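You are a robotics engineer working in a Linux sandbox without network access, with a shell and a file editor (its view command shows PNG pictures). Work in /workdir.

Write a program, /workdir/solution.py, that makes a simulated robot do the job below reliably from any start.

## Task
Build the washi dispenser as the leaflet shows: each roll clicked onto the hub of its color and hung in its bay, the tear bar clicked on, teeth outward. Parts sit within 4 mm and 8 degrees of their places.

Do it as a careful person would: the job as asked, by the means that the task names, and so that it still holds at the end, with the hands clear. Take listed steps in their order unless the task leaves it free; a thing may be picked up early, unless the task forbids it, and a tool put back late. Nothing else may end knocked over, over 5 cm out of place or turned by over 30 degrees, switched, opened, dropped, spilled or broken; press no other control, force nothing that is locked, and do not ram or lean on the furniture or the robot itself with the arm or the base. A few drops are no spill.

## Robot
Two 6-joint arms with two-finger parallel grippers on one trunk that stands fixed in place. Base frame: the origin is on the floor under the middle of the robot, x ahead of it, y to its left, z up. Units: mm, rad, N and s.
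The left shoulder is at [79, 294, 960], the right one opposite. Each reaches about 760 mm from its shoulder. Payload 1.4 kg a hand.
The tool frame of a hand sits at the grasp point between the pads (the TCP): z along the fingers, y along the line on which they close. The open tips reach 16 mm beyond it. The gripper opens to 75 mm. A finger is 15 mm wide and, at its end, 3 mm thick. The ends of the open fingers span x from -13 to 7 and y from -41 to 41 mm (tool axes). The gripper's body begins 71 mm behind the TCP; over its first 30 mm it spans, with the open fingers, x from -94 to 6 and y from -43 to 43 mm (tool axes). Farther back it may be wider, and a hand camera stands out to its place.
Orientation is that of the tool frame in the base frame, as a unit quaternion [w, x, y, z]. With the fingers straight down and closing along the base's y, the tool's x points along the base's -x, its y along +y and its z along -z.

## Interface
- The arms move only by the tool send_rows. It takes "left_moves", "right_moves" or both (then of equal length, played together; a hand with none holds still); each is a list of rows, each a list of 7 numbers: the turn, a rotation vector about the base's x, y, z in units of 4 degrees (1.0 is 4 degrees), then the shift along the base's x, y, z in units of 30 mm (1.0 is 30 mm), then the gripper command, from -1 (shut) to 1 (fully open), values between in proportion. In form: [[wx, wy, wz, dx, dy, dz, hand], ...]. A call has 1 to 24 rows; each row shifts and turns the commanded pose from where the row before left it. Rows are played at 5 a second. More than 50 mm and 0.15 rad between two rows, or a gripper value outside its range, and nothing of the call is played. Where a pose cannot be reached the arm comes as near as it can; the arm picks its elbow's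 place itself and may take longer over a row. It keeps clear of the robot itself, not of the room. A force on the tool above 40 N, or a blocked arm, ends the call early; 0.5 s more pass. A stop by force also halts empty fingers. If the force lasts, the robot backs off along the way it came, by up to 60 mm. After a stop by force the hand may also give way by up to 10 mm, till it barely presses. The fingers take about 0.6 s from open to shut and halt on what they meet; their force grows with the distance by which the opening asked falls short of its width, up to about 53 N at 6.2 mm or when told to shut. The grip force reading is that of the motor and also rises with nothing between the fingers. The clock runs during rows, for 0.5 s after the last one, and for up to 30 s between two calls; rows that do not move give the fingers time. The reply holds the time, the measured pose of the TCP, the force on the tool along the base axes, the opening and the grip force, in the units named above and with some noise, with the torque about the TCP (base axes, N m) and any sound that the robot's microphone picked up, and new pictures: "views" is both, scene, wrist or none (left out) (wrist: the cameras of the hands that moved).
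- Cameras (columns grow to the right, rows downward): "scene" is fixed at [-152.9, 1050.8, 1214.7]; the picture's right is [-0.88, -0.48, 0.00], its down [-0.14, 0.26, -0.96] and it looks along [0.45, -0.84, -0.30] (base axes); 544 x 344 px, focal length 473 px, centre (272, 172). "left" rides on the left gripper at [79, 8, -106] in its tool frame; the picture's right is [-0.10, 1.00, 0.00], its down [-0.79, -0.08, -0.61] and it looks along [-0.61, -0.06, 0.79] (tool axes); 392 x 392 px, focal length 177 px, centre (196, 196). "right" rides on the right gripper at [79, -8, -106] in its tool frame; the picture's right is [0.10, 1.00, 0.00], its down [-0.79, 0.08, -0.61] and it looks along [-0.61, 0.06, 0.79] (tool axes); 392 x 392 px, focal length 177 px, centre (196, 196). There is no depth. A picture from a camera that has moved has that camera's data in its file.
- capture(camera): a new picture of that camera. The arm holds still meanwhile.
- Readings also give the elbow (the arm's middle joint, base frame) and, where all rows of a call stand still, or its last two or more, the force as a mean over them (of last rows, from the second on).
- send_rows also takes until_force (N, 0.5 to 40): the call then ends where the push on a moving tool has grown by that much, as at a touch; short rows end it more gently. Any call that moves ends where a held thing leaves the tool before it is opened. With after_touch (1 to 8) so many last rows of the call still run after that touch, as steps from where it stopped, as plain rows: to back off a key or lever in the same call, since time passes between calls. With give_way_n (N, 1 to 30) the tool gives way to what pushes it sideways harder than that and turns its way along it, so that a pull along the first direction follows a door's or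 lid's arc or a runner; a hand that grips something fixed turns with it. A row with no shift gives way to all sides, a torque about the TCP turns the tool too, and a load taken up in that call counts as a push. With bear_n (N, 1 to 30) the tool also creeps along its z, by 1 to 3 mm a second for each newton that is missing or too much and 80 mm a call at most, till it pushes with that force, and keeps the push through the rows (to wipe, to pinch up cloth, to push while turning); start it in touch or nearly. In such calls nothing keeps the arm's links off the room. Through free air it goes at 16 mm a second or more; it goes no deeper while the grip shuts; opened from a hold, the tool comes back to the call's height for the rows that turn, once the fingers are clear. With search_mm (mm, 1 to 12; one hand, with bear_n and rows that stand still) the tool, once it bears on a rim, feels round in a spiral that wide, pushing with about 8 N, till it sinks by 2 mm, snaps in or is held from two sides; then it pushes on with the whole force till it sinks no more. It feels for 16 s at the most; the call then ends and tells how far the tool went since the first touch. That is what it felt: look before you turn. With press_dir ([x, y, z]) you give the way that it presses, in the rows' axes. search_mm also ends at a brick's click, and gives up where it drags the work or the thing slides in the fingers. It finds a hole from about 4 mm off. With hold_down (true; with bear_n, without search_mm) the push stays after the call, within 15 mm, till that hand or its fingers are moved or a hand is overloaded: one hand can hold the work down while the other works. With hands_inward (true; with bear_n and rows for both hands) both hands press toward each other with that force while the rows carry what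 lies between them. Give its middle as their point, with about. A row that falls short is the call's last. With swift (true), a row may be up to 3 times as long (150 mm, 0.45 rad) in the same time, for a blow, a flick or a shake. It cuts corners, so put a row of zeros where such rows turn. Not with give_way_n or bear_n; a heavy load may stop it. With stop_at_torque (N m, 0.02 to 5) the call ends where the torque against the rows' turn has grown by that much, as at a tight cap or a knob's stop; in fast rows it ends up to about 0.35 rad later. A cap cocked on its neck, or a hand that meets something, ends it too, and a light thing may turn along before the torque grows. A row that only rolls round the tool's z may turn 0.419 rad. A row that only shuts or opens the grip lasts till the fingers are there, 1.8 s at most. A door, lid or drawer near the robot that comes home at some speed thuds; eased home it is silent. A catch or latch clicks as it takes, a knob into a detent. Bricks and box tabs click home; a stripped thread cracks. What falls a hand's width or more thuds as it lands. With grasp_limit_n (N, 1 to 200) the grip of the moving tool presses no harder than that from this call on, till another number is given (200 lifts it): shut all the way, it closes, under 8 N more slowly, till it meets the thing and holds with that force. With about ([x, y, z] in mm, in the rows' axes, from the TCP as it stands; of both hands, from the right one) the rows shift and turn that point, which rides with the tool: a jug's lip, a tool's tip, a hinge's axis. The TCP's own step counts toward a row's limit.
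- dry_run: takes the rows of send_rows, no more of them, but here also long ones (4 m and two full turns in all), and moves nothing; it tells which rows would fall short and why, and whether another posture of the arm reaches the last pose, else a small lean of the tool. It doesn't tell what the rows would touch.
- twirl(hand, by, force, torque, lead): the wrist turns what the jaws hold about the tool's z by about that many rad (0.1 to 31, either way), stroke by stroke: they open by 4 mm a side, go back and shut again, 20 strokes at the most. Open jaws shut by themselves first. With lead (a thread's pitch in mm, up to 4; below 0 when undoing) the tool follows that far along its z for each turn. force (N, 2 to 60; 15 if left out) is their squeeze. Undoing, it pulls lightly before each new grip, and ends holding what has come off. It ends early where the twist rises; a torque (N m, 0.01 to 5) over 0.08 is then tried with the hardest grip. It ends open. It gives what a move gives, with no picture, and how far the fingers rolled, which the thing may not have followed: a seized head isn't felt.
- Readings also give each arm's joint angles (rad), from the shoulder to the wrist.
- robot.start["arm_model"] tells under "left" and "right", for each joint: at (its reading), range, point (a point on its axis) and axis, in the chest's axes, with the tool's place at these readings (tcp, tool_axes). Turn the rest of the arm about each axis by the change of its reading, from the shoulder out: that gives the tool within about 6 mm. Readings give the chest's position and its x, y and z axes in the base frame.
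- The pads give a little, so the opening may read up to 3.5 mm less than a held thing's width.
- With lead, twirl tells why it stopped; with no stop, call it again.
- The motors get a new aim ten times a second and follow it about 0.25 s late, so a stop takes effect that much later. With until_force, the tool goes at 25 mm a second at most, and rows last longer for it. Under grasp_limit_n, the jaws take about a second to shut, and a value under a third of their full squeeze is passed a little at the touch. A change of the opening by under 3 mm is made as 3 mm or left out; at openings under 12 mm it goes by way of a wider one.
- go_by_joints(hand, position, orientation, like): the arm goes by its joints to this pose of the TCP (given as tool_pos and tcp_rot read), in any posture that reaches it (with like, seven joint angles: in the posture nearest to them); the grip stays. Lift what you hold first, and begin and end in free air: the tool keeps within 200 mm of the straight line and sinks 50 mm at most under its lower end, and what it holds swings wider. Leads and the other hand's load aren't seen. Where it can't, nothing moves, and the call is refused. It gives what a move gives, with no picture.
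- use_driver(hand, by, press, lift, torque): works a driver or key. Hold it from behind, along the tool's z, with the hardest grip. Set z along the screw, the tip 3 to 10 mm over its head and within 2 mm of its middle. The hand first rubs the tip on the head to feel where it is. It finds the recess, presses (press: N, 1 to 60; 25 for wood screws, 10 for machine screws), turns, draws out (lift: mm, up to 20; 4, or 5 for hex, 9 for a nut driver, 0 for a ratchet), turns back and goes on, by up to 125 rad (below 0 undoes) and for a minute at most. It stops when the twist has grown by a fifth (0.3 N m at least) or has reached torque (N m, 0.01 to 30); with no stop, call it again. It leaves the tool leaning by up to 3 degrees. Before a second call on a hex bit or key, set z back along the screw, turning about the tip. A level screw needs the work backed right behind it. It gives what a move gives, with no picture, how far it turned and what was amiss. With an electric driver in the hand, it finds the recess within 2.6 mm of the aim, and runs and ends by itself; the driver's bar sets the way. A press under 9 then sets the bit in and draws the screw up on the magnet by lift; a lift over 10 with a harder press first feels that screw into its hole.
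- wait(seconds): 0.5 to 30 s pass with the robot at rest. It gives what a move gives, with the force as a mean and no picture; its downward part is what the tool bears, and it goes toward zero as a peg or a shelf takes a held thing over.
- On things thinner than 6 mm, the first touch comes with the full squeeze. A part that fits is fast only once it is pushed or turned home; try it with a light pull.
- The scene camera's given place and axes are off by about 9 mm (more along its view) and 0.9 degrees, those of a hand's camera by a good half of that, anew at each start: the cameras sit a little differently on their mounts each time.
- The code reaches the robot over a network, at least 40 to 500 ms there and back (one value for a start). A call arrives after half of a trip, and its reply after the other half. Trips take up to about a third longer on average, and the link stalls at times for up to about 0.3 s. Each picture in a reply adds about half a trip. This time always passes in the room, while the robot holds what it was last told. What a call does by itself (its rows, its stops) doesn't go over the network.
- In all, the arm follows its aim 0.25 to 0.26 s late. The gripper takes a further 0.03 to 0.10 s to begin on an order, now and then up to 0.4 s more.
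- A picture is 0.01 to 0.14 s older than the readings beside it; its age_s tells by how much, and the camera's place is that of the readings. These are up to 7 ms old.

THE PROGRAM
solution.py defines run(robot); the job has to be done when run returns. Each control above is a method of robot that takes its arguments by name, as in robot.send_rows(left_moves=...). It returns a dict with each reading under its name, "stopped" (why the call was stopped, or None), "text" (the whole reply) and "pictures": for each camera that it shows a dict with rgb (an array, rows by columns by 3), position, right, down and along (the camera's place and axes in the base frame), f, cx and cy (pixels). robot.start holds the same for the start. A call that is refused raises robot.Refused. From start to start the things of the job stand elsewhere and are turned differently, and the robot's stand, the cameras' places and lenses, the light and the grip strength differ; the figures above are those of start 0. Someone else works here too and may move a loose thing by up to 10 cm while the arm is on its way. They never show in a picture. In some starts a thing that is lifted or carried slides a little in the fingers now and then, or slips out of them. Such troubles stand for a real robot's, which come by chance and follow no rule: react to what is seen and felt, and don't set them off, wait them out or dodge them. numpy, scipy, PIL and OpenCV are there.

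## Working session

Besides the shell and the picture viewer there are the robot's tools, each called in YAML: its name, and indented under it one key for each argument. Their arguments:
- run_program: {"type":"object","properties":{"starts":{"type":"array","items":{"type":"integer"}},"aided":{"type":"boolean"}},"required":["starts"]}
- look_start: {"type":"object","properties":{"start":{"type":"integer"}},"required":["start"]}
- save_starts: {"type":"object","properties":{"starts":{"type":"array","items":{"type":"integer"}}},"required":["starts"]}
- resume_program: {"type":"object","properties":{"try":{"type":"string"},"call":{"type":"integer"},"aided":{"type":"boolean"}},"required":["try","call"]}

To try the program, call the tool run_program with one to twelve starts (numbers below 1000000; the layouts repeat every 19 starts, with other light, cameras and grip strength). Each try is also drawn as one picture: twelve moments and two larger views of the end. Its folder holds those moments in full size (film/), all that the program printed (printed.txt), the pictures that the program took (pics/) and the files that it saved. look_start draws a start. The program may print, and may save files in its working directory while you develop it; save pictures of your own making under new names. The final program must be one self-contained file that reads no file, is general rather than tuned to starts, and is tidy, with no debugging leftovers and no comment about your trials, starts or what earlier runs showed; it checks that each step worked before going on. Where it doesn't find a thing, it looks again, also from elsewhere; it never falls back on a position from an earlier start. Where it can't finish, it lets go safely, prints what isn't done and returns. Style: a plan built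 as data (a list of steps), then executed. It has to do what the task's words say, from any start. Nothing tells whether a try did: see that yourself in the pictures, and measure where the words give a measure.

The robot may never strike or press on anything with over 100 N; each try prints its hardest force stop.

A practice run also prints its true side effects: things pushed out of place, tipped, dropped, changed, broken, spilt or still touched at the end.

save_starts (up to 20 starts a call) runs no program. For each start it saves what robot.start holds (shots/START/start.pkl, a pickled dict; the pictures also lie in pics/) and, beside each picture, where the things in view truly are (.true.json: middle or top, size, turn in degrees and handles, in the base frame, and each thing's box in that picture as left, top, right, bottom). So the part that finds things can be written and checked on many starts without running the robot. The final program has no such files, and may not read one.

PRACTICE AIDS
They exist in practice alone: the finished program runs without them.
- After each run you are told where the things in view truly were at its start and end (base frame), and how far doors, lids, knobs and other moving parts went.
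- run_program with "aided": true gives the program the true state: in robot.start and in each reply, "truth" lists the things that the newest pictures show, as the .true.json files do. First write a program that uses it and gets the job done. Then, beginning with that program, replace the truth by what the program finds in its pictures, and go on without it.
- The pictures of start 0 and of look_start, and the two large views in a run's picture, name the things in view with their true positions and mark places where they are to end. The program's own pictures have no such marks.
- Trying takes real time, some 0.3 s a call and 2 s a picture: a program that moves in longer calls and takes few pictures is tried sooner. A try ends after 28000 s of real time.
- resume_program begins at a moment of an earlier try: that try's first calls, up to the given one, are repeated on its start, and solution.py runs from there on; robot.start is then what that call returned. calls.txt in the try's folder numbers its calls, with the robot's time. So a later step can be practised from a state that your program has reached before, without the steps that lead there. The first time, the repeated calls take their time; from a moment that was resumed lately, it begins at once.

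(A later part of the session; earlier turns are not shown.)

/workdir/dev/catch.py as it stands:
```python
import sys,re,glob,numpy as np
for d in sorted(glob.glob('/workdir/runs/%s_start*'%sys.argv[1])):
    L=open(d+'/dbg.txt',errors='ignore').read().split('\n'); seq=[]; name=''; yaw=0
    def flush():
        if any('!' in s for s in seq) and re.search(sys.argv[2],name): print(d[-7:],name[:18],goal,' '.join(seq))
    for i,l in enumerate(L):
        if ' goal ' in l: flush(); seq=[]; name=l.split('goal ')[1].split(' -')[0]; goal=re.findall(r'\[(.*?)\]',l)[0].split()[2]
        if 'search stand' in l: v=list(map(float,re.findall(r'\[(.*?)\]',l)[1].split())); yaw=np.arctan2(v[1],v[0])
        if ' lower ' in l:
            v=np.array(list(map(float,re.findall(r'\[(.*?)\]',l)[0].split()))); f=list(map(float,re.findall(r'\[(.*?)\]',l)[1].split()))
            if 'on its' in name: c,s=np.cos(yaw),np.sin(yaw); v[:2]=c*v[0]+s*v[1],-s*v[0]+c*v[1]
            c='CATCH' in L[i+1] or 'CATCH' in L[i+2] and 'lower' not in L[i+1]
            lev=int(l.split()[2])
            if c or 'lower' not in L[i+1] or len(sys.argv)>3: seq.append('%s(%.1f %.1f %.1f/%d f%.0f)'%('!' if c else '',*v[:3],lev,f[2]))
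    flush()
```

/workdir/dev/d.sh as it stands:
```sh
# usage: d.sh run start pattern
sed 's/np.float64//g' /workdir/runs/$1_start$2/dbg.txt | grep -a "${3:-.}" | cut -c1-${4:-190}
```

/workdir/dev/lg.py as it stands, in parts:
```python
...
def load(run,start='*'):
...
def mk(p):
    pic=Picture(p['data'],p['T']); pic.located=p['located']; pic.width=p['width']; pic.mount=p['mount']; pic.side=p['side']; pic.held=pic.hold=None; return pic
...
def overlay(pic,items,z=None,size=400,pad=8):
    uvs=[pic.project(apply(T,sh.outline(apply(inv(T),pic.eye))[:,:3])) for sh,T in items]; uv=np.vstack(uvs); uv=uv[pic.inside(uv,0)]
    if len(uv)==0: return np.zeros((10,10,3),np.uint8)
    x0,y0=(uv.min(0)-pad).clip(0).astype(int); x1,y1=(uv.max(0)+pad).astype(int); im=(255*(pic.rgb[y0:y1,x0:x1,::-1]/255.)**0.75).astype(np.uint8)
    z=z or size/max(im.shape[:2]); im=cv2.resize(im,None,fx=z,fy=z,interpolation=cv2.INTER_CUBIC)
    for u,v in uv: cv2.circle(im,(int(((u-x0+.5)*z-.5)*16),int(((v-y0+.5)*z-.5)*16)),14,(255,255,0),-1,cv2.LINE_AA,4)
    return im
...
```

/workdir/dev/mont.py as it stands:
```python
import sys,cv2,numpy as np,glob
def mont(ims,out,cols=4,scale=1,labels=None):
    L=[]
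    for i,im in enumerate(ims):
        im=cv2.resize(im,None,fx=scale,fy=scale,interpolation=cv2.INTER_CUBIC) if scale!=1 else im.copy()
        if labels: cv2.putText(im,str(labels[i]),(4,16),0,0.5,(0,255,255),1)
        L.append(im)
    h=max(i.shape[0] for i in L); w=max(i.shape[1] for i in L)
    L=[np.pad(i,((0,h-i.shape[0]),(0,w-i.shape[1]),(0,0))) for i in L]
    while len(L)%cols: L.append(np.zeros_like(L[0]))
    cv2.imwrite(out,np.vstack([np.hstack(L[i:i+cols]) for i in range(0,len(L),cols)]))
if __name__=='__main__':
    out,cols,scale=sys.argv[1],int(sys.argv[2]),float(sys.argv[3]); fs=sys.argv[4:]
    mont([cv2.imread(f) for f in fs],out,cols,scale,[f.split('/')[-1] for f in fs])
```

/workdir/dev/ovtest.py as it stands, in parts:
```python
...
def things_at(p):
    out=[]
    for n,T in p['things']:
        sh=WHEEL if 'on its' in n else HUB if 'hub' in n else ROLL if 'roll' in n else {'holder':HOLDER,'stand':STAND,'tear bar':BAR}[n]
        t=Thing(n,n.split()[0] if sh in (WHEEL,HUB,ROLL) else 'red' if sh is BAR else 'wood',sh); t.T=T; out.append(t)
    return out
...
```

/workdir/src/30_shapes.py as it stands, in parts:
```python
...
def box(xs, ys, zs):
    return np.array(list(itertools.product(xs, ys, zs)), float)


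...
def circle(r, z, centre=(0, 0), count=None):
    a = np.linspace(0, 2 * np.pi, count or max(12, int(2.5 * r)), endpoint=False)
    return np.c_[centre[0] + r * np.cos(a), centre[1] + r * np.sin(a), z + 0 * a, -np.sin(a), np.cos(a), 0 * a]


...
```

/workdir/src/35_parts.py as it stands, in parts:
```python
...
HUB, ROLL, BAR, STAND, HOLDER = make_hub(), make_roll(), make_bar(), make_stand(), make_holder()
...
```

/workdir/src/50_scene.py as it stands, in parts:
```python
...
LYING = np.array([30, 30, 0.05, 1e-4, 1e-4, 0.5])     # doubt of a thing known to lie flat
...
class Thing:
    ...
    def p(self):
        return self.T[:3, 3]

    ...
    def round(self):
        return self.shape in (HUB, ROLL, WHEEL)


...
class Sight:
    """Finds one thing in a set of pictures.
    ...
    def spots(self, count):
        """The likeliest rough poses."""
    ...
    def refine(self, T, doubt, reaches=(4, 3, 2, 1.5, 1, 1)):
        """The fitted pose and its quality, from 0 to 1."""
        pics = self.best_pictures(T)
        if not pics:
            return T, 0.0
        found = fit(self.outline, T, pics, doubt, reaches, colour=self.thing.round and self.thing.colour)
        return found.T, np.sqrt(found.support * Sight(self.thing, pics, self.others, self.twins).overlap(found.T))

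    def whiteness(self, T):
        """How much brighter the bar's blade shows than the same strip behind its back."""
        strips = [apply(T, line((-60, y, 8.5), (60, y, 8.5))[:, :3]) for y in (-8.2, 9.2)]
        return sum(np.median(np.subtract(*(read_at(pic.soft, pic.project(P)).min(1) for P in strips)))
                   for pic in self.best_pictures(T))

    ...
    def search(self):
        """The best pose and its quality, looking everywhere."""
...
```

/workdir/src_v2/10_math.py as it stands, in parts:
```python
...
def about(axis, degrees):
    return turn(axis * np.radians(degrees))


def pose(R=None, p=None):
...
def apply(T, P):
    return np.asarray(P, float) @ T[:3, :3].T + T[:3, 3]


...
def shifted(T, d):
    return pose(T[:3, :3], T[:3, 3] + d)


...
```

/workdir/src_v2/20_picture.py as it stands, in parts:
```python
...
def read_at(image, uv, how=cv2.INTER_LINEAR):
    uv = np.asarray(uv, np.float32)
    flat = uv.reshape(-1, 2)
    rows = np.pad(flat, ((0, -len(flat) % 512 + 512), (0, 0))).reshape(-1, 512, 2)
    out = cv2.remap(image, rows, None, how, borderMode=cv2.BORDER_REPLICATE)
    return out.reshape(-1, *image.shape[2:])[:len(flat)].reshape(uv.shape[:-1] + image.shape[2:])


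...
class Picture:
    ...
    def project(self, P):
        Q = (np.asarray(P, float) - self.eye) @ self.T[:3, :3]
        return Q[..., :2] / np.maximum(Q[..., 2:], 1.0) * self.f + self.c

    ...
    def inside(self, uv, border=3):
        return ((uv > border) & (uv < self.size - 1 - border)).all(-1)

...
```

run_program:
  starts: [7,9,12,13,14,15,16,17,1]
  aided: true

```text
start 7: the program ran to its end; ended at 1055 s after 677 calls; force stops 0; side effects: none; picture: runs/018_start7/film.png
truly, at the start (base frame, mm): dispenser stand middle [450.0, 5.0, 774.0], turned -90.0 degrees; pink hub middle [365.0, -42.0, 762.0], turned -74.0 degrees; yellow hub middle [367.0, 230.0, 762.0], turned -36.0 degrees; green hub middle [506.0, 112.0, 762.0], turned -160.0 degrees; purple hub middle [445.0, 325.0, 762.0], turned -163.0 degrees; pink washi roll middle [389.0, -289.0, 755.0], turned 126.0 degrees; yellow washi roll middle [337.0, -121.0, 755.0], turned 57.0 degrees; green washi roll middle [318.0, -252.0, 755.0], turned -107.0 degrees; purple washi roll middle [321.0, 83.0, 755.0], turned 95.0 degrees; tear bar middle [542.0, -3.0, 752.0], turned 80.0 degrees; blue work mat middle [420.0, 5.0, 744.0], turned -90.0 degrees; hub holder middle [460.0, 210.0, 752.0], turned -90.0 degrees
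truly, at the end (base frame, mm): dispenser stand middle [450.0, 5.0, 774.0], turned -90.0 degrees; pink hub middle [460.0, 51.0, 788.0], turned 0.0 degrees; yellow hub middle [460.0, 20.0, 788.0], turned 180.0 degrees; green hub middle [460.0, -10.0, 788.0], turned 179.0 degrees; purple hub middle [459.0, -42.0, 788.0], turned 0.0 degrees; pink washi roll middle [460.0, 51.0, 788.0], turned 180.0 degrees; yellow washi roll middle [460.0, 20.0, 788.0], turned 0.0 degrees; green washi roll middle [460.0, -10.0, 788.0], turned -1.0 degrees; purple washi roll middle [459.0, -42.0, 788.0], turned 0.0 degrees; tear bar middle [406.0, 5.0, 785.0], turned -90.0 degrees; mounting board middle [400.0, -680.0, 901.0], turned -90.0 degrees; hub holder middle [461.0, 210.0, 752.0], turned -90.0 degrees; glue tin middle [600.0, -680.0, 909.0], turned 180.0 degrees; cats drawer middle [424.0, -763.0, 770.0], slid to 0.0 (shut 0.0, open 302.0)
truly, parts that move: cats drawer slides from 0 (shut) to 302 (open) mm: 0 at the start, 0 to 0 on the way, 0 at the end
The dispenser is built.

start 9: the program ran to its end; ended at 2984 s after 1439 calls; force stops 0; side effects: none; picture: runs/018_start9/film.png
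truly, at the start (base frame, mm): dispenser stand middle [435.0, -33.0, 774.0], turned 115.0 degrees; pink hub middle [334.0, 187.0, 762.0], turned -135.0 degrees; yellow hub middle [505.0, 337.0, 762.0], turned 149.0 degrees; green hub middle [393.0, 323.0, 762.0], turned 147.0 degrees; purple hub middle [309.0, 71.0, 762.0], turned -25.0 degrees; pink washi roll middle [444.0, -303.0, 755.0], turned -112.0 degrees; yellow washi roll middle [293.0, -181.0, 755.0], turned -147.0 degrees; green washi roll middle [285.0, -248.0, 755.0], turned -94.0 degrees; purple washi roll middle [317.0, -96.0, 755.0], turned -154.0 degrees; tear bar middle [553.0, -142.0, 752.0], turned -89.0 degrees; blue work mat middle [407.0, 3.0, 744.0], turned -89.0 degrees; hub holder middle [445.0, 209.0, 752.0], turned -89.0 degrees; washi dispenser leaflet middle [728.0, -19.0, 873.0], turned -84.0 degrees
truly, at the end (base frame, mm): dispenser stand middle [435.0, -33.0, 774.0], turned 115.0 degrees; pink hub middle [446.0, -80.0, 788.0], turned 25.0 degrees; yellow hub middle [433.0, -51.0, 788.0], turned -155.0 degrees; green hub middle [419.0, -23.0, 788.0], turned -154.0 degrees; purple hub middle [406.0, 4.0, 788.0], turned 26.0 degrees; pink washi roll middle [446.0, -80.0, 788.0], turned -155.0 degrees; yellow washi roll middle [433.0, -51.0, 788.0], turned -155.0 degrees; green washi roll middle [419.0, -23.0, 788.0], turned 26.0 degrees; purple washi roll middle [406.0, 4.0, 788.0], turned -154.0 degrees; tear bar middle [553.0, -142.0, 752.0], turned -89.0 degrees; mounting board middle [400.0, -680.0, 901.0], turned -90.0 degrees; hub holder middle [445.0, 208.0, 752.0], turned -89.0 degrees; glue tin middle [600.0, -680.0, 909.0], turned 180.0 degrees; cats drawer middle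 [424.0, -763.0, 770.0], slid to 0.0 (shut 0.0, open 302.0)
truly, parts that move: cats drawer slides from 0 (shut) to 302 (open) mm: 0 at the start, 0 to 0 on the way, 0 at the end
Trouble: cannot find the tear bar
Trouble: cannot find the tear bar
Trouble: cannot find the tear bar
Trouble: cannot find the tear bar
Trouble: cannot find the tear bar
Trouble: cannot find the tear bar
Trouble: cannot find the tear bar
Trouble: cannot find the tear bar
Not done: find the parts; stand the pink hub in the holder; click the pink roll onto its hub; hang the pink roll in its bay; stand the yellow hub in the holder; click the yellow roll onto its hub; hang the yellow roll in its bay; stand the green hub in the holder; click the green roll onto its hub; hang the green roll in its bay; stand the purple hub in the holder; click the purple roll onto its hub; hang the purple roll in its bay; click the tear bar on; check the dispenser

start 12: the program ran to its end; ended at 1156 s after 614 calls; force stops 0; side effects: none; picture: runs/018_start12/film.png
truly, at the start (base frame, mm): dispenser stand middle [429.0, -91.0, 774.0], turned 88.0 degrees; pink hub middle [450.0, 40.0, 762.0], turned 5.0 degrees; yellow hub middle [323.0, 63.0, 762.0], turned 6.0 degrees; green hub middle [353.0, 198.0, 762.0], turned -97.0 degrees; purple hub middle [277.0, -123.0, 762.0], turned 60.0 degrees; pink washi roll middle [318.0, -347.0, 755.0], turned -92.0 degrees; yellow washi roll middle [293.0, -272.0, 755.0], turned 126.0 degrees; green washi roll middle [296.0, -190.0, 755.0], turned -160.0 degrees; purple washi roll middle [386.0, -393.0, 755.0], turned 140.0 degrees; tear bar middle [536.0, -191.0, 752.0], turned -110.0 degrees; blue work mat middle [410.0, -69.0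, 744.0], turned -89.0 degrees; hub holder middle [448.0, 136.0, 752.0], turned -89.0 degrees
truly, at the end (base frame, mm): dispenser stand middle [429.0, -90.0, 774.0], turned 88.0 degrees; pink hub middle [418.0, -137.0, 788.0], turned -2.0 degrees; yellow hub middle [419.0, -105.0, 788.0], turned 178.0 degrees; green hub middle [420.0, -74.0, 788.0], turned -2.0 degrees; purple hub middle [421.0, -43.0, 788.0], turned -2.0 degrees; pink washi roll middle [418.0, -137.0, 788.0], turned -2.0 degrees; yellow washi roll middle [419.0, -105.0, 788.0], turned -2.0 degrees; green washi roll middle [420.0, -73.0, 788.0], turned -2.0 degrees; purple washi roll middle [421.0, -43.0, 788.0], turned -2.0 degrees; tear bar middle [473.0, -92.0, 785.0], turned 88.0 degrees; hub holder middle [449.0, 136.0, 752.0], turned -90.0 degrees; mounting board middle [400.0, -780.0, 901.0], turned -90.0 degrees; blue work mat middle [410.0, -69.0, 744.0], turned -89.0 degrees
truly, parts that move: cats drawer slides from 0 (shut) to 302 (open) mm: 0 at the start, 0 to 0 on the way, 0 at the end
The dispenser is built.

start 13: the program ran to its end; ended at 1156 s after 630 calls; force stops 0; side effects: none; picture: runs/018_start13/film.png
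truly, at the start (base frame, mm): dispenser stand middle [439.0, -82.0, 774.0], turned -90.0 degrees; pink hub middle [280.0, -88.0, 762.0], turned 89.0 degrees; yellow hub middle [313.0, 181.0, 762.0], turned -74.0 degrees; green hub middle [336.0, -20.0, 762.0], turned -14.0 degrees; purple hub middle [482.0, 211.0, 762.0], turned 121.0 degrees; pink washi roll middle [421.0, -341.0, 755.0], turned 40.0 degrees; yellow washi roll middle [484.0, -416.0, 755.0], turned -143.0 degrees; green washi roll middle [337.0, -165.0, 755.0], turned 17.0 degrees; purple washi roll middle [397.0, -265.0, 755.0], turned -31.0 degrees; tear bar middle [533.0, -287.0, 752.0], turned -84.0 degrees; hub holder middle [450.0, 123.0, 752.0], turned -90.0 degrees; blue work mat middle [409.0, -82.0, 744.0], turned -90.0 degrees; mounting board middle [400.0, -780.0, 901.0], turned -90.0 degrees
truly, at the end (base frame, mm): dispenser stand middle [440.0, -82.0, 774.0], turned -90.0 degrees; yellow hub middle [450.0, -66.0, 788.0], turned 180.0 degrees; green hub middle [450.0, -97.0, 788.0], turned 0.0 degrees; purple hub middle [450.0, -128.0, 788.0], turned 180.0 degrees; pink washi roll middle [449.0, -36.0, 788.0], turned 180.0 degrees; yellow washi roll middle [450.0, -66.0, 788.0], turned 0.0 degrees; green washi roll middle [450.0, -98.0, 788.0], turned 0.0 degrees; purple washi roll middle [450.0, -128.0, 788.0], turned 180.0 degrees; tear bar middle [396.0, -82.0, 785.0], turned -90.0 degrees; mounting board middle [400.0, -780.0, 901.0], turned -90.0 degrees; hub holder middle [450.0, 124.0, 752.0], turned -91.0 degrees; blue work mat middle [410.0, -82.0, 744.0], turned -90.0 degrees
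truly, parts that move: cats drawer slides from 0 (shut) to 302 (open) mm: 0 at the start, 0 to 0 on the way, 0 at the end
The dispenser is built.

start 14: the program ran to its end; ended at 1309 s after 699 calls; force stops 0; side effects: none; picture: runs/018_start14/film.png
truly, at the start (base frame, mm): dispenser stand middle [432.0, -151.0, 774.0], turned 173.0 degrees; pink hub middle [342.0, 18.0, 762.0], turned 54.0 degrees; yellow hub middle [475.0, 116.0, 762.0], turned 95.0 degrees; green hub middle [360.0, 101.0, 762.0], turned 20.0 degrees; purple hub middle [303.0, -52.0, 762.0], turned 97.0 degrees; pink washi roll middle [452.0, -433.0, 755.0], turned 143.0 degrees; yellow washi roll middle [300.0, -239.0, 755.0], turned 116.0 degrees; green washi roll middle [356.0, -351.0, 755.0], turned -105.0 degrees; purple washi roll middle [374.0, -468.0, 755.0], turned 133.0 degrees; tear bar middle [554.0, -332.0, 752.0], turned -89.0 degrees; blue work mat middle [406.0, -182.0, 744.0], turned -91.0 degrees; hub holder middle [449.0, 23.0, 752.0], turned -91.0 degrees
truly, at the end (base frame, mm): dispenser stand middle [432.0, -151.0, 774.0], turned 173.0 degrees; pink hub middle [476.0, -167.0, 788.0], turned 83.0 degrees; yellow hub middle [446.0, -163.0, 788.0], turned -97.0 degrees; green hub middle [415.0, -159.0, 788.0], turned 83.0 degrees; purple hub middle [384.0, -156.0, 788.0], turned -97.0 degrees; pink washi roll middle [476.0, -167.0, 788.0], turned 83.0 degrees; yellow washi roll middle [446.0, -163.0, 788.0], turned 83.0 degrees; green washi roll middle [415.0, -159.0, 788.0], turned -97.0 degrees; purple washi roll middle [384.0, -156.0, 788.0], turned -97.0 degrees; tear bar middle [437.0, -108.0, 785.0], turned 173.0 degrees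; blue work mat middle [406.0, -182.0, 744.0], turned -91.0 degrees; mounting board middle [400.0, -830.0, 901.0], turned -90.0 degrees
truly, parts that move: cats drawer slides from 0 (shut) to 302 (open) mm: 0 at the start, 0 to 0 on the way, 0 at the end
The dispenser is built.

start 15: the program ran to its end; ended at 1317 s after 691 calls; force stops 0; side effects: none; picture: runs/018_start15/film.png
truly, at the start (base frame, mm): dispenser stand middle [503.0, -121.0, 774.0], turned -88.0 degrees; pink hub middle [392.0, 37.0, 762.0], turned -25.0 degrees; yellow hub middle [499.0, 181.0, 763.0], turned -120.0 degrees; green hub middle [378.0, -69.0, 762.0], turned -65.0 degrees; purple hub middle [394.0, 122.0, 762.0], turned -169.0 degrees; pink washi roll middle [337.0, -134.0, 755.0], turned 11.0 degrees; yellow washi roll middle [537.0, -425.0, 755.0], turned -41.0 degrees; green washi roll middle [356.0, -284.0, 755.0], turned -41.0 degrees; purple washi roll middle [510.0, -275.0, 755.0], turned 120.0 degrees; tear bar middle [584.0, -305.0, 752.0], turned -84.0 degrees; blue work mat middle [460.0, -100.0, 744.0], turned -90.0 degrees; hub holder middle [500.0, 105.0, 752.0], turned -90.0 degrees
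truly, at the end (base frame, mm): dispenser stand middle [504.0, -121.0, 774.0], turned -88.0 degrees; pink hub middle [512.0, -75.0, 788.0], turned -178.0 degrees; yellow hub middle [513.0, -106.0, 788.0], turned 2.0 degrees; green hub middle [514.0, -135.0, 788.0], turned 2.0 degrees; purple hub middle [515.0, -167.0, 788.0], turned 1.0 degrees; pink washi roll middle [512.0, -75.0, 788.0], turned 2.0 degrees; yellow washi roll middle [513.0, -106.0, 788.0], turned -178.0 degrees; green washi roll middle [514.0, -135.0, 788.0], turned -178.0 degrees; purple washi roll middle [515.0, -167.0, 788.0], turned 1.0 degrees; tear bar middle [460.0, -122.0, 785.0], turned -88.0 degrees; mounting board middle [450.0, -780.0, 901.0], turned -90.0 degrees; blue work mat middle [460.0, -100.0, 744.0], turned -90.0 degrees; hub holder middle [501.0, 106.0, 752.0], turned -90.0 degrees
truly, parts that move: pink mailer left front ear turns from 90 (shut) to 0 (open) degrees: -0 at the start, -0 to -0 on the way, -0 at the end; cats drawer slides from 0 (shut) to 302 (open) mm: 0 at the start, 0 to 0 on the way, 0 at the end
The dispenser is built.

start 16: the program ran to its end; ended at 1034 s after 673 calls; force stops 0; side effects: none; picture: runs/018_start16/film.png
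truly, at the start (base frame, mm): dispenser stand middle [461.0, -106.0, 774.0], turned 1.0 degrees; pink hub middle [363.0, 155.0, 762.0], turned 14.0 degrees; yellow hub middle [503.0, 275.0, 762.0], turned -83.0 degrees; green hub middle [434.0, 26.0, 762.0], turned 12.0 degrees; purple hub middle [328.0, -105.0, 762.0], turned -157.0 degrees; pink washi roll middle [321.0, -175.0, 755.0], turned -3.0 degrees; yellow washi roll middle [315.0, -5.0, 755.0], turned -49.0 degrees; green washi roll middle [384.0, -266.0, 755.0], turned 160.0 degrees; purple washi roll middle [325.0, -379.0, 755.0], turned 155.0 degrees; tear bar middle [543.0, -259.0, 752.0], turned -108.0 degrees; blue work mat middle [420.0, -45.0, 744.0], turned -90.0 degrees; hub holder middle [460.0, 160.0, 752.0], turned -90.0 degrees
truly, at the end (base frame, mm): dispenser stand middle [461.0, -106.0, 774.0], turned 1.0 degrees; pink hub middle [415.0, -97.0, 788.0], turned 91.0 degrees; yellow hub middle [446.0, -97.0, 788.0], turned -89.0 degrees; green hub middle [477.0, -96.0, 788.0], turned -89.0 degrees; purple hub middle [508.0, -96.0, 788.0], turned 91.0 degrees; pink washi roll middle [415.0, -97.0, 788.0], turned 91.0 degrees; yellow washi roll middle [446.0, -97.0, 788.0], turned -89.0 degrees; green washi roll middle [477.0, -96.0, 788.0], turned -89.0 degrees; purple washi roll middle [508.0, -96.0, 788.0], turned -89.0 degrees; tear bar middle [462.0, -150.0, 785.0], turned 1.0 degrees; mounting board middle [400.0, -730.0, 901.0], turned -90.0 degrees; hub holder middle [460.0, 160.0, 752.0], turned -90.0 degrees; glue tin middle [600.0, -730.0, 909.0], turned 180.0 degrees; cats drawer middle [424.0, -813.0, 770.0], slid to 0.0 (shut 0.0, open 302.0)
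truly, parts that move: cats drawer slides from 0 (shut) to 302 (open) mm: 0 at the start, 0 to 0 on the way, 0 at the end
Trouble: the yellow hub is not where it was
The dispenser is built.

start 17: the program ran to its end; ended at 983 s after 603 calls; force stops 0; side effects: none; picture: runs/018_start17/film.png
truly, at the start (base frame, mm): dispenser stand middle [347.0, -25.0, 774.0], turned 121.0 degrees; pink hub middle [511.0, -35.0, 762.0], turned 120.0 degrees; yellow hub middle [380.0, 263.0, 763.0], turned -130.0 degrees; green hub middle [460.0, 330.0, 762.0], turned 178.0 degrees; purple hub middle [318.0, 132.0, 762.0], turned -33.0 degrees; pink washi roll middle [382.0, -256.0, 755.0], turned -172.0 degrees; yellow washi roll middle [489.0, 73.0, 755.0], turned 41.0 degrees; green washi roll middle [292.0, -275.0, 755.0], turned 55.0 degrees; purple washi roll middle [461.0, -185.0, 755.0], turned -103.0 degrees; tear bar middle [543.0, -200.0, 752.0], turned -84.0 degrees; hub holder middle [460.0, 210.0, 752.0], turned -90.0 degrees; mounting board middle [400.0, -680.0, 901.0], turned -90.0 degrees; blue work mat middle [420.0, 5.0, 744.0], turned -90.0 degrees; glue tin middle [600.0, -680.0, 909.0], turned 180.0 degrees; cats drawer middle [424.0, -763.0, 770.0], slid to 0.0 (shut 0.0, open 302.0)
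truly, at the end (base frame, mm): dispenser stand middle [347.0, -25.0, 774.0], turned 121.0 degrees; green hub middle [330.0, -17.0, 788.0], turned 31.0 degrees; purple hub middle [314.0, 9.0, 788.0], turned 31.0 degrees; pink washi roll middle [363.0, -70.0, 788.0], turned 31.0 degrees; yellow washi roll middle [346.0, -43.0, 788.0], turned -147.0 degrees; green washi roll middle [330.0, -16.0, 788.0], turned -149.0 degrees; purple washi roll middle [314.0, 9.0, 788.0], turned -149.0 degrees; tear bar middle [384.0, -2.0, 785.0], turned 121.0 degrees; mounting board middle [400.0, -680.0, 901.0], turned -90.0 degrees; hub holder middle [461.0, 210.0, 752.0], turned -90.0 degrees; glue tin middle [600.0, -680.0, 909.0], turned 180.0 degrees; cats drawer middle [424.0, -763.0, 770.0], slid to 0.0 (shut 0.0, open 302.0)
truly, parts that move: cats drawer slides from 0 (shut) to 302 (open) mm: 0 at the start, 0 to 0 on the way, 0 at the end
The dispenser is built.

start 1: the program ran to its end; ended at 1291 s after 795 calls; force stops 0; side effects: none; picture: runs/018_start1/film.png
truly, at the start (base frame, mm): dispenser stand middle [536.0, -79.0, 774.0], turned 63.0 degrees; pink hub middle [556.0, 227.0, 764.0], turned -78.0 degrees; yellow hub middle [421.0, 125.0, 762.0], turned -8.0 degrees; green hub middle [574.0, 58.0, 762.0], turned 109.0 degrees; purple hub middle [476.0, 229.0, 763.0], turned -83.0 degrees; pink washi roll middle [390.0, -353.0, 755.0], turned 54.0 degrees; yellow washi roll middle [406.0, -143.0, 755.0], turned 144.0 degrees; green washi roll middle [502.0, -358.0, 755.0], turned -51.0 degrees; purple washi roll middle [489.0, -257.0, 755.0], turned -165.0 degrees; tear bar middle [656.0, -50.0, 752.0], turned -84.0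 degrees; blue work mat middle [509.0, -54.0, 744.0], turned -88.0 degrees
truly, at the end (base frame, mm): dispenser stand middle [397.0, 6.0, 774.0], turned 93.0 degrees; pink hub middle [389.0, -41.0, 788.0], turned -179.0 degrees; purple hub middle [385.0, 52.0, 788.0], turned -177.0 degrees; pink washi roll middle [389.0, -41.0, 788.0], turned 1.0 degrees; yellow washi roll middle [387.0, -10.0, 788.0], turned -177.0 degrees; green washi roll middle [386.0, 21.0, 788.0], turned -177.0 degrees; purple washi roll middle [385.0, 52.0, 788.0], turned -177.0 degrees; tear bar middle [440.0, 8.0, 785.0], turned 93.0 degrees; hub holder middle [542.0, 152.0, 752.0], turned -88.0 degrees; mounting board middle [500.0, -780.0, 901.0], turned -90.0 degrees
The dispenser is built.
```

```bash
cd /workdir; sh dev/d.sh 018 9 "tear bar" 170 | head -24; sh dev/d.sh 018 1 "drag|choose tear|search tear|closed" 170 | tail -8
```

```text
c22 search tear bar [ 145.7  -146.69    0.01] [ 0.01 -1.    0.  ] 0.9
c27 choose tear bar -0.2 ('right', 0.1, 17.2, 34.2, array([ 0.,  0., -1.]), array([-1. , -1.6, 17.3]))
c72 choose tear bar -0.2 ('right', 0.1, 17.2, 34.2, array([ 0.,  0., -1.]), array([-1. , -1.6, 17.3]))
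c145 choose tear bar -0.17 ('right', 0.1, 17.2, 34.2, array([ 0.,  0., -1.]), array([-1. , -1.6, 17.3]))
c192 choose tear bar -0.19 ('right', 0.1, 17.2, 34.2, array([ 0.,  0., -1.]), array([-1. , -1.6, 17.3]))
c303 choose tear bar -0.19 ('right', 0.1, 17.2, 34.2, array([ 0.,  0., -1.]), array([-1. , -1.6, 17.3]))
c343 choose tear bar -0.19 ('right', 0.1, 17.2, 34.2, array([ 0.,  0., -1.]), array([-1. , -1.6, 17.3]))
c391 choose tear bar -0.19 ('right', 0.1, 17.2, 34.2, array([ 0.,  0., -1.]), array([-1. , -1.6, 17.3]))
c438 choose tear bar -0.19 ('right', 0.1, 17.2, 34.2, array([ 0.,  0., -1.]), array([-1. , -1.6, 17.3]))
c483 choose tear bar -0.19 ('right', 0.1, 17.2, 34.2, array([ 0.,  0., -1.]), array([-1. , -1.6, 17.3]))
c530 choose tear bar -0.2 ('right', 0.1, 17.2, 34.2, array([ 0.,  0., -1.]), array([-1. , -1.6, 17.3]))
c572 choose tear bar -0.2 ('right', 0.1, 17.2, 34.2, array([ 0.,  0., -1.]), array([-1. , -1.6, 17.3]))
c633 choose tear bar -0.2 ('right', 0.1, 17.2, 34.2, array([ 0.,  0., -1.]), array([-1. , -1.6, 17.3]))
c685 STEP click the tear bar on 1035.4
c685 choose tear bar -0.19 ('right', 0.1, 17.2, 34.2, array([ 0.,  0., -1.]), array([-1. , -1.6, 17.3]))
c685 choose tear bar -0.19 ('right', 0.1, 17.2, 34.2, array([ 0.,  0., -1.]), array([-1. , -1.6, 17.3]))
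c689 search tear bar [ 149.92 -146.61    0.  ] [ 0.01 -1.    0.  ] 0.42
c693 search tear bar [ 149.99 -146.71    0.  ] [ 0.01 -1.    0.  ] 0.42
c717 search tear bar [ 145.57 -146.57    0.02] [ 0.01 -1.   -0.  ] 0.88
c721 search tear bar [ 149.96 -146.61    0.  ] [ 0.01 -1.    0.  ] 0.42
c745 search tear bar [ 145.56 -146.84    0.01] [ 0.01 -1.    0.  ] 0.91
c749 search tear bar [ 149.92 -146.67    0.  ] [ 0.01 -1.    0.  ] 0.42
c772 search tear bar [ 145.69 -146.73    0.01] [ 0.01 -1.    0.  ] 0.9
c776 search tear bar [ 149.93 -146.6     0.  ] [ 0.01 -1.    0.  ] 0.43
```

```bash
cd /workdir; sh dev/d.sh 018 1 "." 150 | grep -n "drag\|tear" | tail -12; cat > tmp/t5.py <<'EOF'
exec(open('/workdir/dev/lg.py').read())
log,P=load(18,9); I=[i for i,p in enumerate(P) if 685<p['call']<=689]; pics=[mk(P[i]) for i in I]
t=Thing('tear bar','red',BAR); good=pose(about(Z,-89.5),[145.6,-146.7,0]); bad=shifted(good,[4.3,0,0])
S=Sight(t,pics,[])
print(S.spots(3)); print(S.refine(good,LYING),S.search())
for sp in S.spots(3):
  for a in (0,180):
    T,q=S.refine(sp@pose(about(Z,a)),LYING); print(T[:3,3],T[:3,0],q,S.whiteness(T))
mont([overlay(p,[(BAR,T)],size=450) for p in pics for T in (good,bad)],'/workdir/tmp/a.png',2,1,None)
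EOF
python3 tmp/t5.py
```

```text
541:c733 rest tear bar 1.61 [  20. -140.    0.]
543:c735 feel tear bar [-30.87  -1.64  51.94] [-1.13 -0.04  0.12 -0.04 -0.81  0.04] 0.81 16.6
549:c748 search tear bar [  20.94 -138.22    0.01] [-0. -1.  0.] 0.96
550:c748 ready tear bar [('left', [1.6, 2.2, 1.5, 0.9, 1.5, 2.8, 1.6, 1.6]), ('right', [1.8, 1.6, 2.2, 0.9, 1.5, 2.8, 2.0, 2.2])]
551:c748 choose tear bar -0.93 ('right', (0.9), 17.2, 34.2, array([ 0.17,  0.  , -0.98]), array([-2.89, -1.6 , 18.1 ]))
553:c750 confirm tear bar [  20.79 -138.64    0.01] moved [-0.15 -0.42  0.   -0.   -0.    0.04] 0.93
556:c757 feel tear bar [-0.2   1.67 18.1 ] [-1.08  0.07 -0.35 -0.06  0.29 -0.05] 0.9 16.6
557:c757 goal tear bar -0.87 [  0. -42.  32.] tool z [-0.    0.18 -0.98]
559:c761 feel tear bar [-0.31  1.6  18.63] [-0.11 -0.07  0.53 -0.09  0.11 -0.07] 0.89 16.6
562:c767 feel tear bar [-0.32  1.61 18.59] [-0.01  0.01 -0.04 -0.01  0.02 -0.06] 0.88 16.6
565:c773 feel tear bar [-0.29  1.6  18.62] [ 0.03 -0.01  0.03 -0.03  0.01 -0.03] 0.89 16.6
584:c793 confirm tear bar [-68.03  64.3   32.  ] moved [-0.01  0.36  0.   -0.   -0.    0.18] 0.81
[array([[   0.,   -1.,    0.,  150.],
       [   1.,    0.,    0., -147.],
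       [   0.,    0.,    1.,    0.],
       [   0.,    0.,    0.,    1.]]), array([[   0.,   -1.,    0.,  150.],
       [   1.,    0.,    0., -156.],
       [   0.,    0.,    1.,    0.],
       [   0.,    0.,    0.,    1.]]), array([[   0.,   -1.,    0.,  150.],
       [   1.,    0.,    0., -138.],
       [   0.,    0.,    1.,    0.],
       [   0.,    0.,    0.,    1.]])]
(array([[   0.01,    1.  ,    0.  ,  145.47],
       [  -1.  ,    0.01,    0.  , -146.7 ],
       [   0.  ,   -0.  ,    1.  ,    0.  ],
       [   0.  ,    0.  ,    0.  ,    1.  ]]), np.float64(0.8772686463013983)) (array([[   0.01,    1.  ,   -0.  ,  149.92],
       [  -1.  ,    0.01,    0.  , -146.61],
       [   0.  ,    0.  ,    1.  ,    0.  ],
       [   0.  ,    0.  ,    0.  ,    1.  ]]), np.float64(0.422597699080622))
[ 148.88 -146.83    0.  ] [ 0.05  1.   -0.  ] 0.5344464460535929 -153.57704
[ 149.92 -146.61    0.  ] [ 0.01 -1.    0.  ] 0.42104895722208135 17.97272
[ 149.31 -154.38    0.  ] [0.06 1.   0.  ] 0.4255704051081378 -113.263214
[ 149.98 -156.23    0.  ] [ 0.01 -1.   -0.  ] 0.364443730845811 19.228323
[ 149.16 -137.82   -0.  ] [0.05 1.   0.  ] 0.46566763757048873 -110.74093
[ 149.84 -137.27    0.  ] [ 0.01 -1.    0.  ] 0.37068696840462556 19.493492
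```

View /workdir/tmp/a.png

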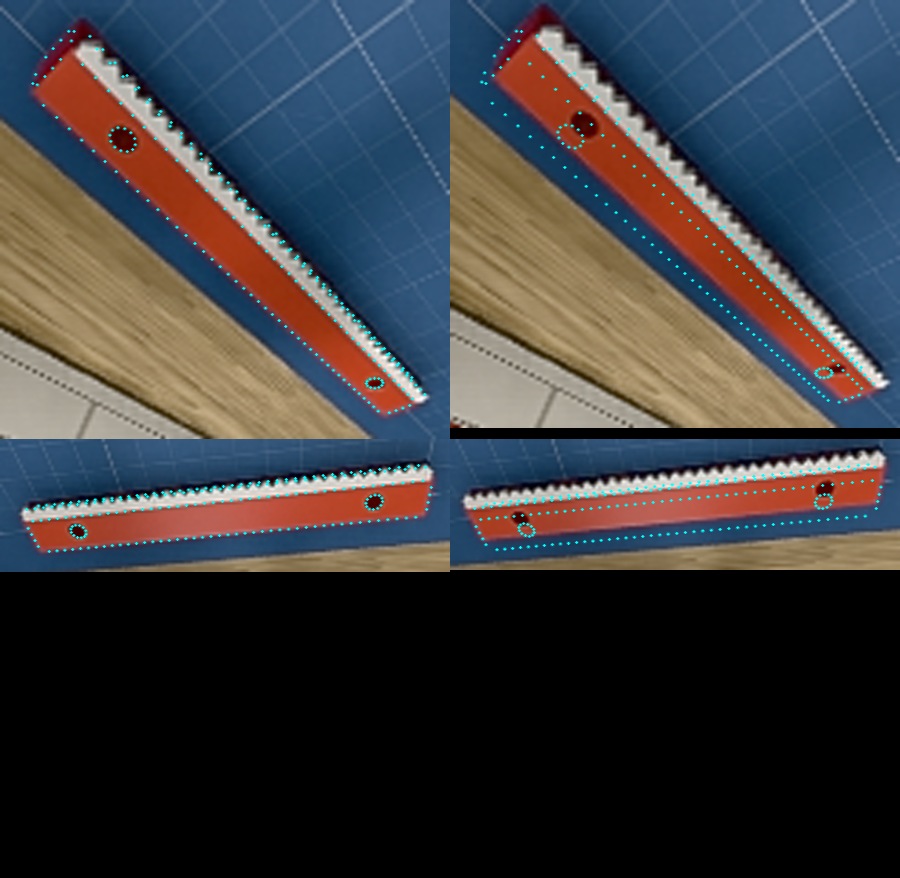

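```bash
cd /workdir; cat > dev/hues.py <<'EOF'
exec(open('/workdir/dev/ovtest.py').read().rsplit("if __name__",1)[0])
for d in sorted(glob.glob('/workdir/runs/%s_start*'%sys.argv[1])):
    s=d.split('start')[-1]; log,P=load(int(d.split('/')[-1][:3]),s); R=defaultdict(list)
    th=[t for t in things_at(P[11]) if t.T is not None]
    for p in P[:10]:
        if not p['located']: continue
        pic=mk(p); hsv=cv2.cvtColor(pic.soft/255,cv2.COLOR_RGB2HSV); R[p['side'],'mat'].append(np.median(pic.soft[pic.blue],0)[None])
        for t in th:
            if t.shape is ROLL: continue
            if t.shape is BAR: W=apply(t.T,box(range(-40,41,4),(0,2,4),(8.3,)))
            elif t.shape is HUB: W=apply(t.T,circle(8,9.6)[:,:3])
            elif t.shape is STAND: W=apply(t.T,box(range(-40,41,4),(-44,-40),(32,)))
            else: W=apply(t.T,box(range(-20,21,8),range(-20,21,8),(8.5,)))
            uv=pic.project(W); ok=pic.inside(uv)&(uv[:,1]<200)
            if ok.all(): R[p['side'],t.colour if t.shape is not HOLDER else 'holder'].append(read_at(hsv,uv,cv2.INTER_NEAREST))
    for side in ('left','right'):
        o=[s.rjust(2),side[0],'mat',np.median(np.vstack(R[side,'mat']),0).round()]
        for c in ('red','pink','yellow','green','purple','wood','holder'):
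            if R[side,c]:
                v=np.vstack(R[side,c]); h=np.where((v[:,0]<60)&(c in('red','pink')),v[:,0]+360,v[:,0]); o.append('%s %d/%.2f'%(c[:3],np.median(h),np.median(v[:,1])))
        print(*o)
EOF
python3 dev/hues.py 01[78]
```

```text
 1 l mat [ 40.  71. 110.] red 367/0.82 pin 339/0.54 yel 45/0.87 gre 115/0.37 pur 274/0.53 woo 31/0.48 hol 26/0.55
 1 r mat [ 41.  68. 106.] red 365/0.79 yel 45/0.90 gre 117/0.53 pur 326/0.26 woo 30/0.50 hol 27/0.69
10 l mat [ 72. 105. 150.] pin 341/0.44 yel 55/0.77 gre 110/0.55 pur 293/0.30 woo 30/0.56 hol 27/0.67
10 r mat [ 49.  79. 118.] red 367/0.74 yel 45/0.89 pur 277/0.37 woo 31/0.49
11 l mat [ 40.  76. 123.] pin 333/0.49 yel 48/0.74 gre 130/0.45 pur 264/0.47 woo 34/0.39 hol 29/0.55
11 r mat [ 48.  79. 120.] red 368/0.83 yel 46/0.86 woo 31/0.44
18 l mat [ 39.  71. 110.] pin 340/0.51 yel 46/0.84 gre 122/0.49 pur 273/0.56 woo 34/0.52 hol 29/0.63
18 r mat [25. 50. 80.] red 368/0.79 yel 48/0.88 woo 34/0.46
 3 l mat [ 38.  69. 109.] red 369/0.85 pin 336/0.52 yel 47/0.79 gre 125/0.53 pur 270/0.57 woo 33/0.46 hol 28/0.59
 3 r mat [ 44.  77. 119.] red 368/0.85 pin 338/0.53 yel 44/0.72 gre 122/0.54 woo 31/0.46
 4 l mat [ 40.  72. 110.] pin 340/0.53 yel 45/0.77 gre 118/0.57 pur 274/0.46 woo 33/0.56 hol 28/0.66
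 4 r mat [ 45.  79. 126.] red 369/0.85 yel 47/0.74 gre 126/0.54 pur 267/0.56 woo 34/0.43
 6 l mat [ 40.  72. 112.] pin 339/0.52 yel 45/0.83 gre 119/0.51 pur 273/0.53 woo 31/0.48 hol 27/0.56
 6 r mat [ 43.  76. 119.] red 367/0.73 pur 271/0.57 woo 32/0.44 hol 29/0.66
 8 l mat [ 62. 102. 163.] pin 329/0.45 yel 44/0.46 gre 131/0.47 pur 262/0.48 woo 32/0.36 hol 26/0.46
 8 r mat [ 67. 105. 161.] red 363/0.57 pin 333/0.50 pur 265/0.50 woo 32/0.42
 1 l mat [ 40.  71. 111.] red 367/0.81 pin 339/0.54 yel 45/0.87 gre 115/0.36 pur 274/0.54 woo 31/0.48 hol 26/0.55
 1 r mat [ 41.  68. 105.] red 365/0.79 yel 45/0.90 gre 118/0.52 pur 331/0.25 woo 30/0.50 hol 27/0.69
12 l mat [ 44.  80. 123.] pin 340/0.52 yel 45/0.78 gre 117/0.30 pur 271/0.41 woo 32/0.51 hol 29/0.64
12 r mat [ 41.  79. 123.] red 368/0.82 pin 335/0.51 yel 49/0.83 pur 264/0.42 woo 35/0.43
13 l mat [ 36.  68. 107.] pin 339/0.46 yel 42/0.47 gre 120/0.55 pur 271/0.51 woo 34/0.51 hol 30/0.64
13 r mat [ 37.  69. 105.] red 366/0.69 pin 341/0.40 gre 122/0.48 woo 34/0.45
14 l mat [ 36.  68. 106.] pin 338/0.55 yel 46/0.85 gre 121/0.44 pur 271/0.52 woo 32/0.47 hol 28/0.58
14 r mat [ 35.  71. 115.] red 362/0.63 pur 263/0.49 woo 36/0.40 hol 31/0.61
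15 l mat [ 37.  73. 117.] pin 334/0.51 yel 49/0.88 gre 129/0.60 pur 263/0.46 woo 35/0.44 hol 29/0.55
15 r mat [ 41.  77. 122.] red 364/0.67 pin 335/0.51 gre 128/0.43 woo 33/0.41 hol 29/0.63
16 l mat [ 25.  60. 105.] pin 325/0.50 yel 51/0.76 gre 136/0.59 pur 259/0.55 woo 35/0.33 hol 28/0.49
16 r mat [ 30.  66. 111.] red 362/0.63 pin 328/0.52 gre 135/0.62 pur 260/0.51 woo 34/0.38
17 l mat [ 46.  88. 148.] pin 328/0.54 yel 48/0.73 gre 134/0.56 pur 261/0.51 woo 32/0.37 hol 26/0.50
17 r mat [ 45.  80. 131.] red 363/0.70 pin 331/0.53 yel 48/0.85 pur 264/0.55 woo 31/0.38
 7 l mat [34. 63. 93.] red 371/0.90 pin 341/0.54 yel 46/0.75 gre 115/0.47 pur 273/0.52 woo 34/0.50 hol 31/0.63
 7 r mat [ 41.  76. 116.] red 371/0.88 pin 338/0.48 yel 50/0.86 gre 44/0.59 woo 37/0.44
 9 l mat [ 41.  78. 118.] pin 340/0.52 yel 46/0.79 gre 121/0.51 pur 273/0.42 woo 33/0.51 hol 29/0.64
 9 r mat [ 38.  69. 108.] red 367/0.80 pin 337/0.54 pur 270/0.55 woo 33/0.46
```

```bash
cd /workdir; grep -l "slipped\|left the\|leaves" runs/*/dbg.txt; grep -h "EXTRA" runs/01[4-8]*/dbg.txt | sed 's/^c[0-9]* //' | cut -c1-110 | sed 's/[0-9.-]\+/N/g' | sort | uniq -c | sort -rn | head; cat dev/slides.py; python3 dev/slides.py 018 2>&1 | head -40; python3 dev/catch.py 018 . | cut -c1-200
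```

```text
runs/017_start10/dbg.txt
    104 EXTRA {'heard': 'snap'}
      6 EXTRA {'right hand out of reach, approached as far as the arm can': "row N (row N: the arm would meet the ro
      3 EXTRA {'right hand out of reach, approached as far as the arm can': "row N (row N: the arm would meet the robo
      1 EXTRA {'stopped': 'stopped in row N (right hand): the held thing left the tool; the commanded pose is now the
import sys,re,glob,numpy as np
for d in sorted(glob.glob('/workdir/runs/%s_start*'%sys.argv[1])):
    for l in open(d+'/dbg.txt',errors='ignore'):
        if ' feel ' in l:
            a=re.findall(r'\[(.*?)\]',l); v=np.array(list(map(float,a[1].split())))
            if np.linalg.norm(v[:3])>2.5 or abs(v[4])>4: print(d[-11:],l.split('[')[0][:28],np.round(list(map(float,a[0].split())),1),np.round(v[[0,2,4]],1),l.split(']')[-1].strip())
018_start13 c203 feel yellow roll  [ 0.8  0.1 12.9] [ 0.  -0.2  4.6] 0.9 42.2
018_start14 c619 feel purple roll on its [-4.2  0.1 25.6] [-2.4 -0.8  0. ] 0.79 18.1
018_start14 c669 feel tear bar  [ 1.6 -1.7 17.5] [ 2.6  0.1 -0.1] 0.9 16.7
018_start15 c130 feel pink roll on its h [-3.  -0.1 25. ] [-2.2 -1.2  0. ] 0.85 17.9
018_start16 c94 feel pink roll  [ 0.4 -0.  18. ] [ 0.8  5.9 -0.4] 0.81 41.6
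_start1 yellow hub 18. !(-0.3 -0.2 4.4/1 f7) !(1.0 -0.2 4.6/0 f5) !(0.2 0.3 4.1/0 f7) !(-0.5 -0.2 4.1/0 f6) !(-0.7 1.2 4.0/0 f7) !(0.3 -1.8 3.9/-1 f8) !(1.4 1.8 4.0/-1 f7) (-2.2 -1.3 -0.2/-2 f3)
start12 pink roll 0. !(-1.1 -1.1 13.7/10 f2) (0.4 -0.7 0.7/-2 f7)
start13 yellow roll 0. !(-0.2 0.1 21.3/18 f0) (0.8 0.6 0.7/-2 f4)
start14 yellow hub 18. !(0.5 -0.6 4.9/1 f5) (-0.1 1.0 0.7/-2 f1)
start16 green roll on its  46. !(0.8 0.9 27.4/24 f2) (-0.7 -0.7 2.3/0 f0)
_start7 pink hub 18. !(-0.3 -0.1 4.9/1 f7) !(0.9 -0.4 4.6/0 f9) !(-0.1 1.5 4.3/0 f12) !(-1.4 -0.5 4.4/0 f11) !(-1.5 -1.6 4.4/0 f13) !(1.2 0.3 4.4/0 f11) !(0.1 -2.3 4.4/0 f10) (-1.5 1.6 0.3/-2 f4)
_start7 tear bar 32. !(0.8 -0.2 4.5/-1 f10) (-0.6 -0.5 1.0/-2 f2)
_start9 pink hub 18. !(0.8 -0.2 4.5/1 f9) (-0.4 0.1 0.3/-2 f2)
_start9 yellow hub 18. !(-0.9 0.9 4.7/1 f14) !(0.5 0.6 4.9/0 f10) !(-0.2 -0.8 4.8/0 f11) !(0.5 -0.4 4.8/0 f12) !(-1.7 -0.0 4.9/0 f14) !(1.8 0.2 4.8/0 f12) !(1.0 2.7 4.9/0 f12) !(0.5 -2.1 4.7/0 f12) !(
_start9 green hub 18. !(-0.0 0.3 4.7/1 f7) (-0.7 -1.8 0.1/-2 f5)
```

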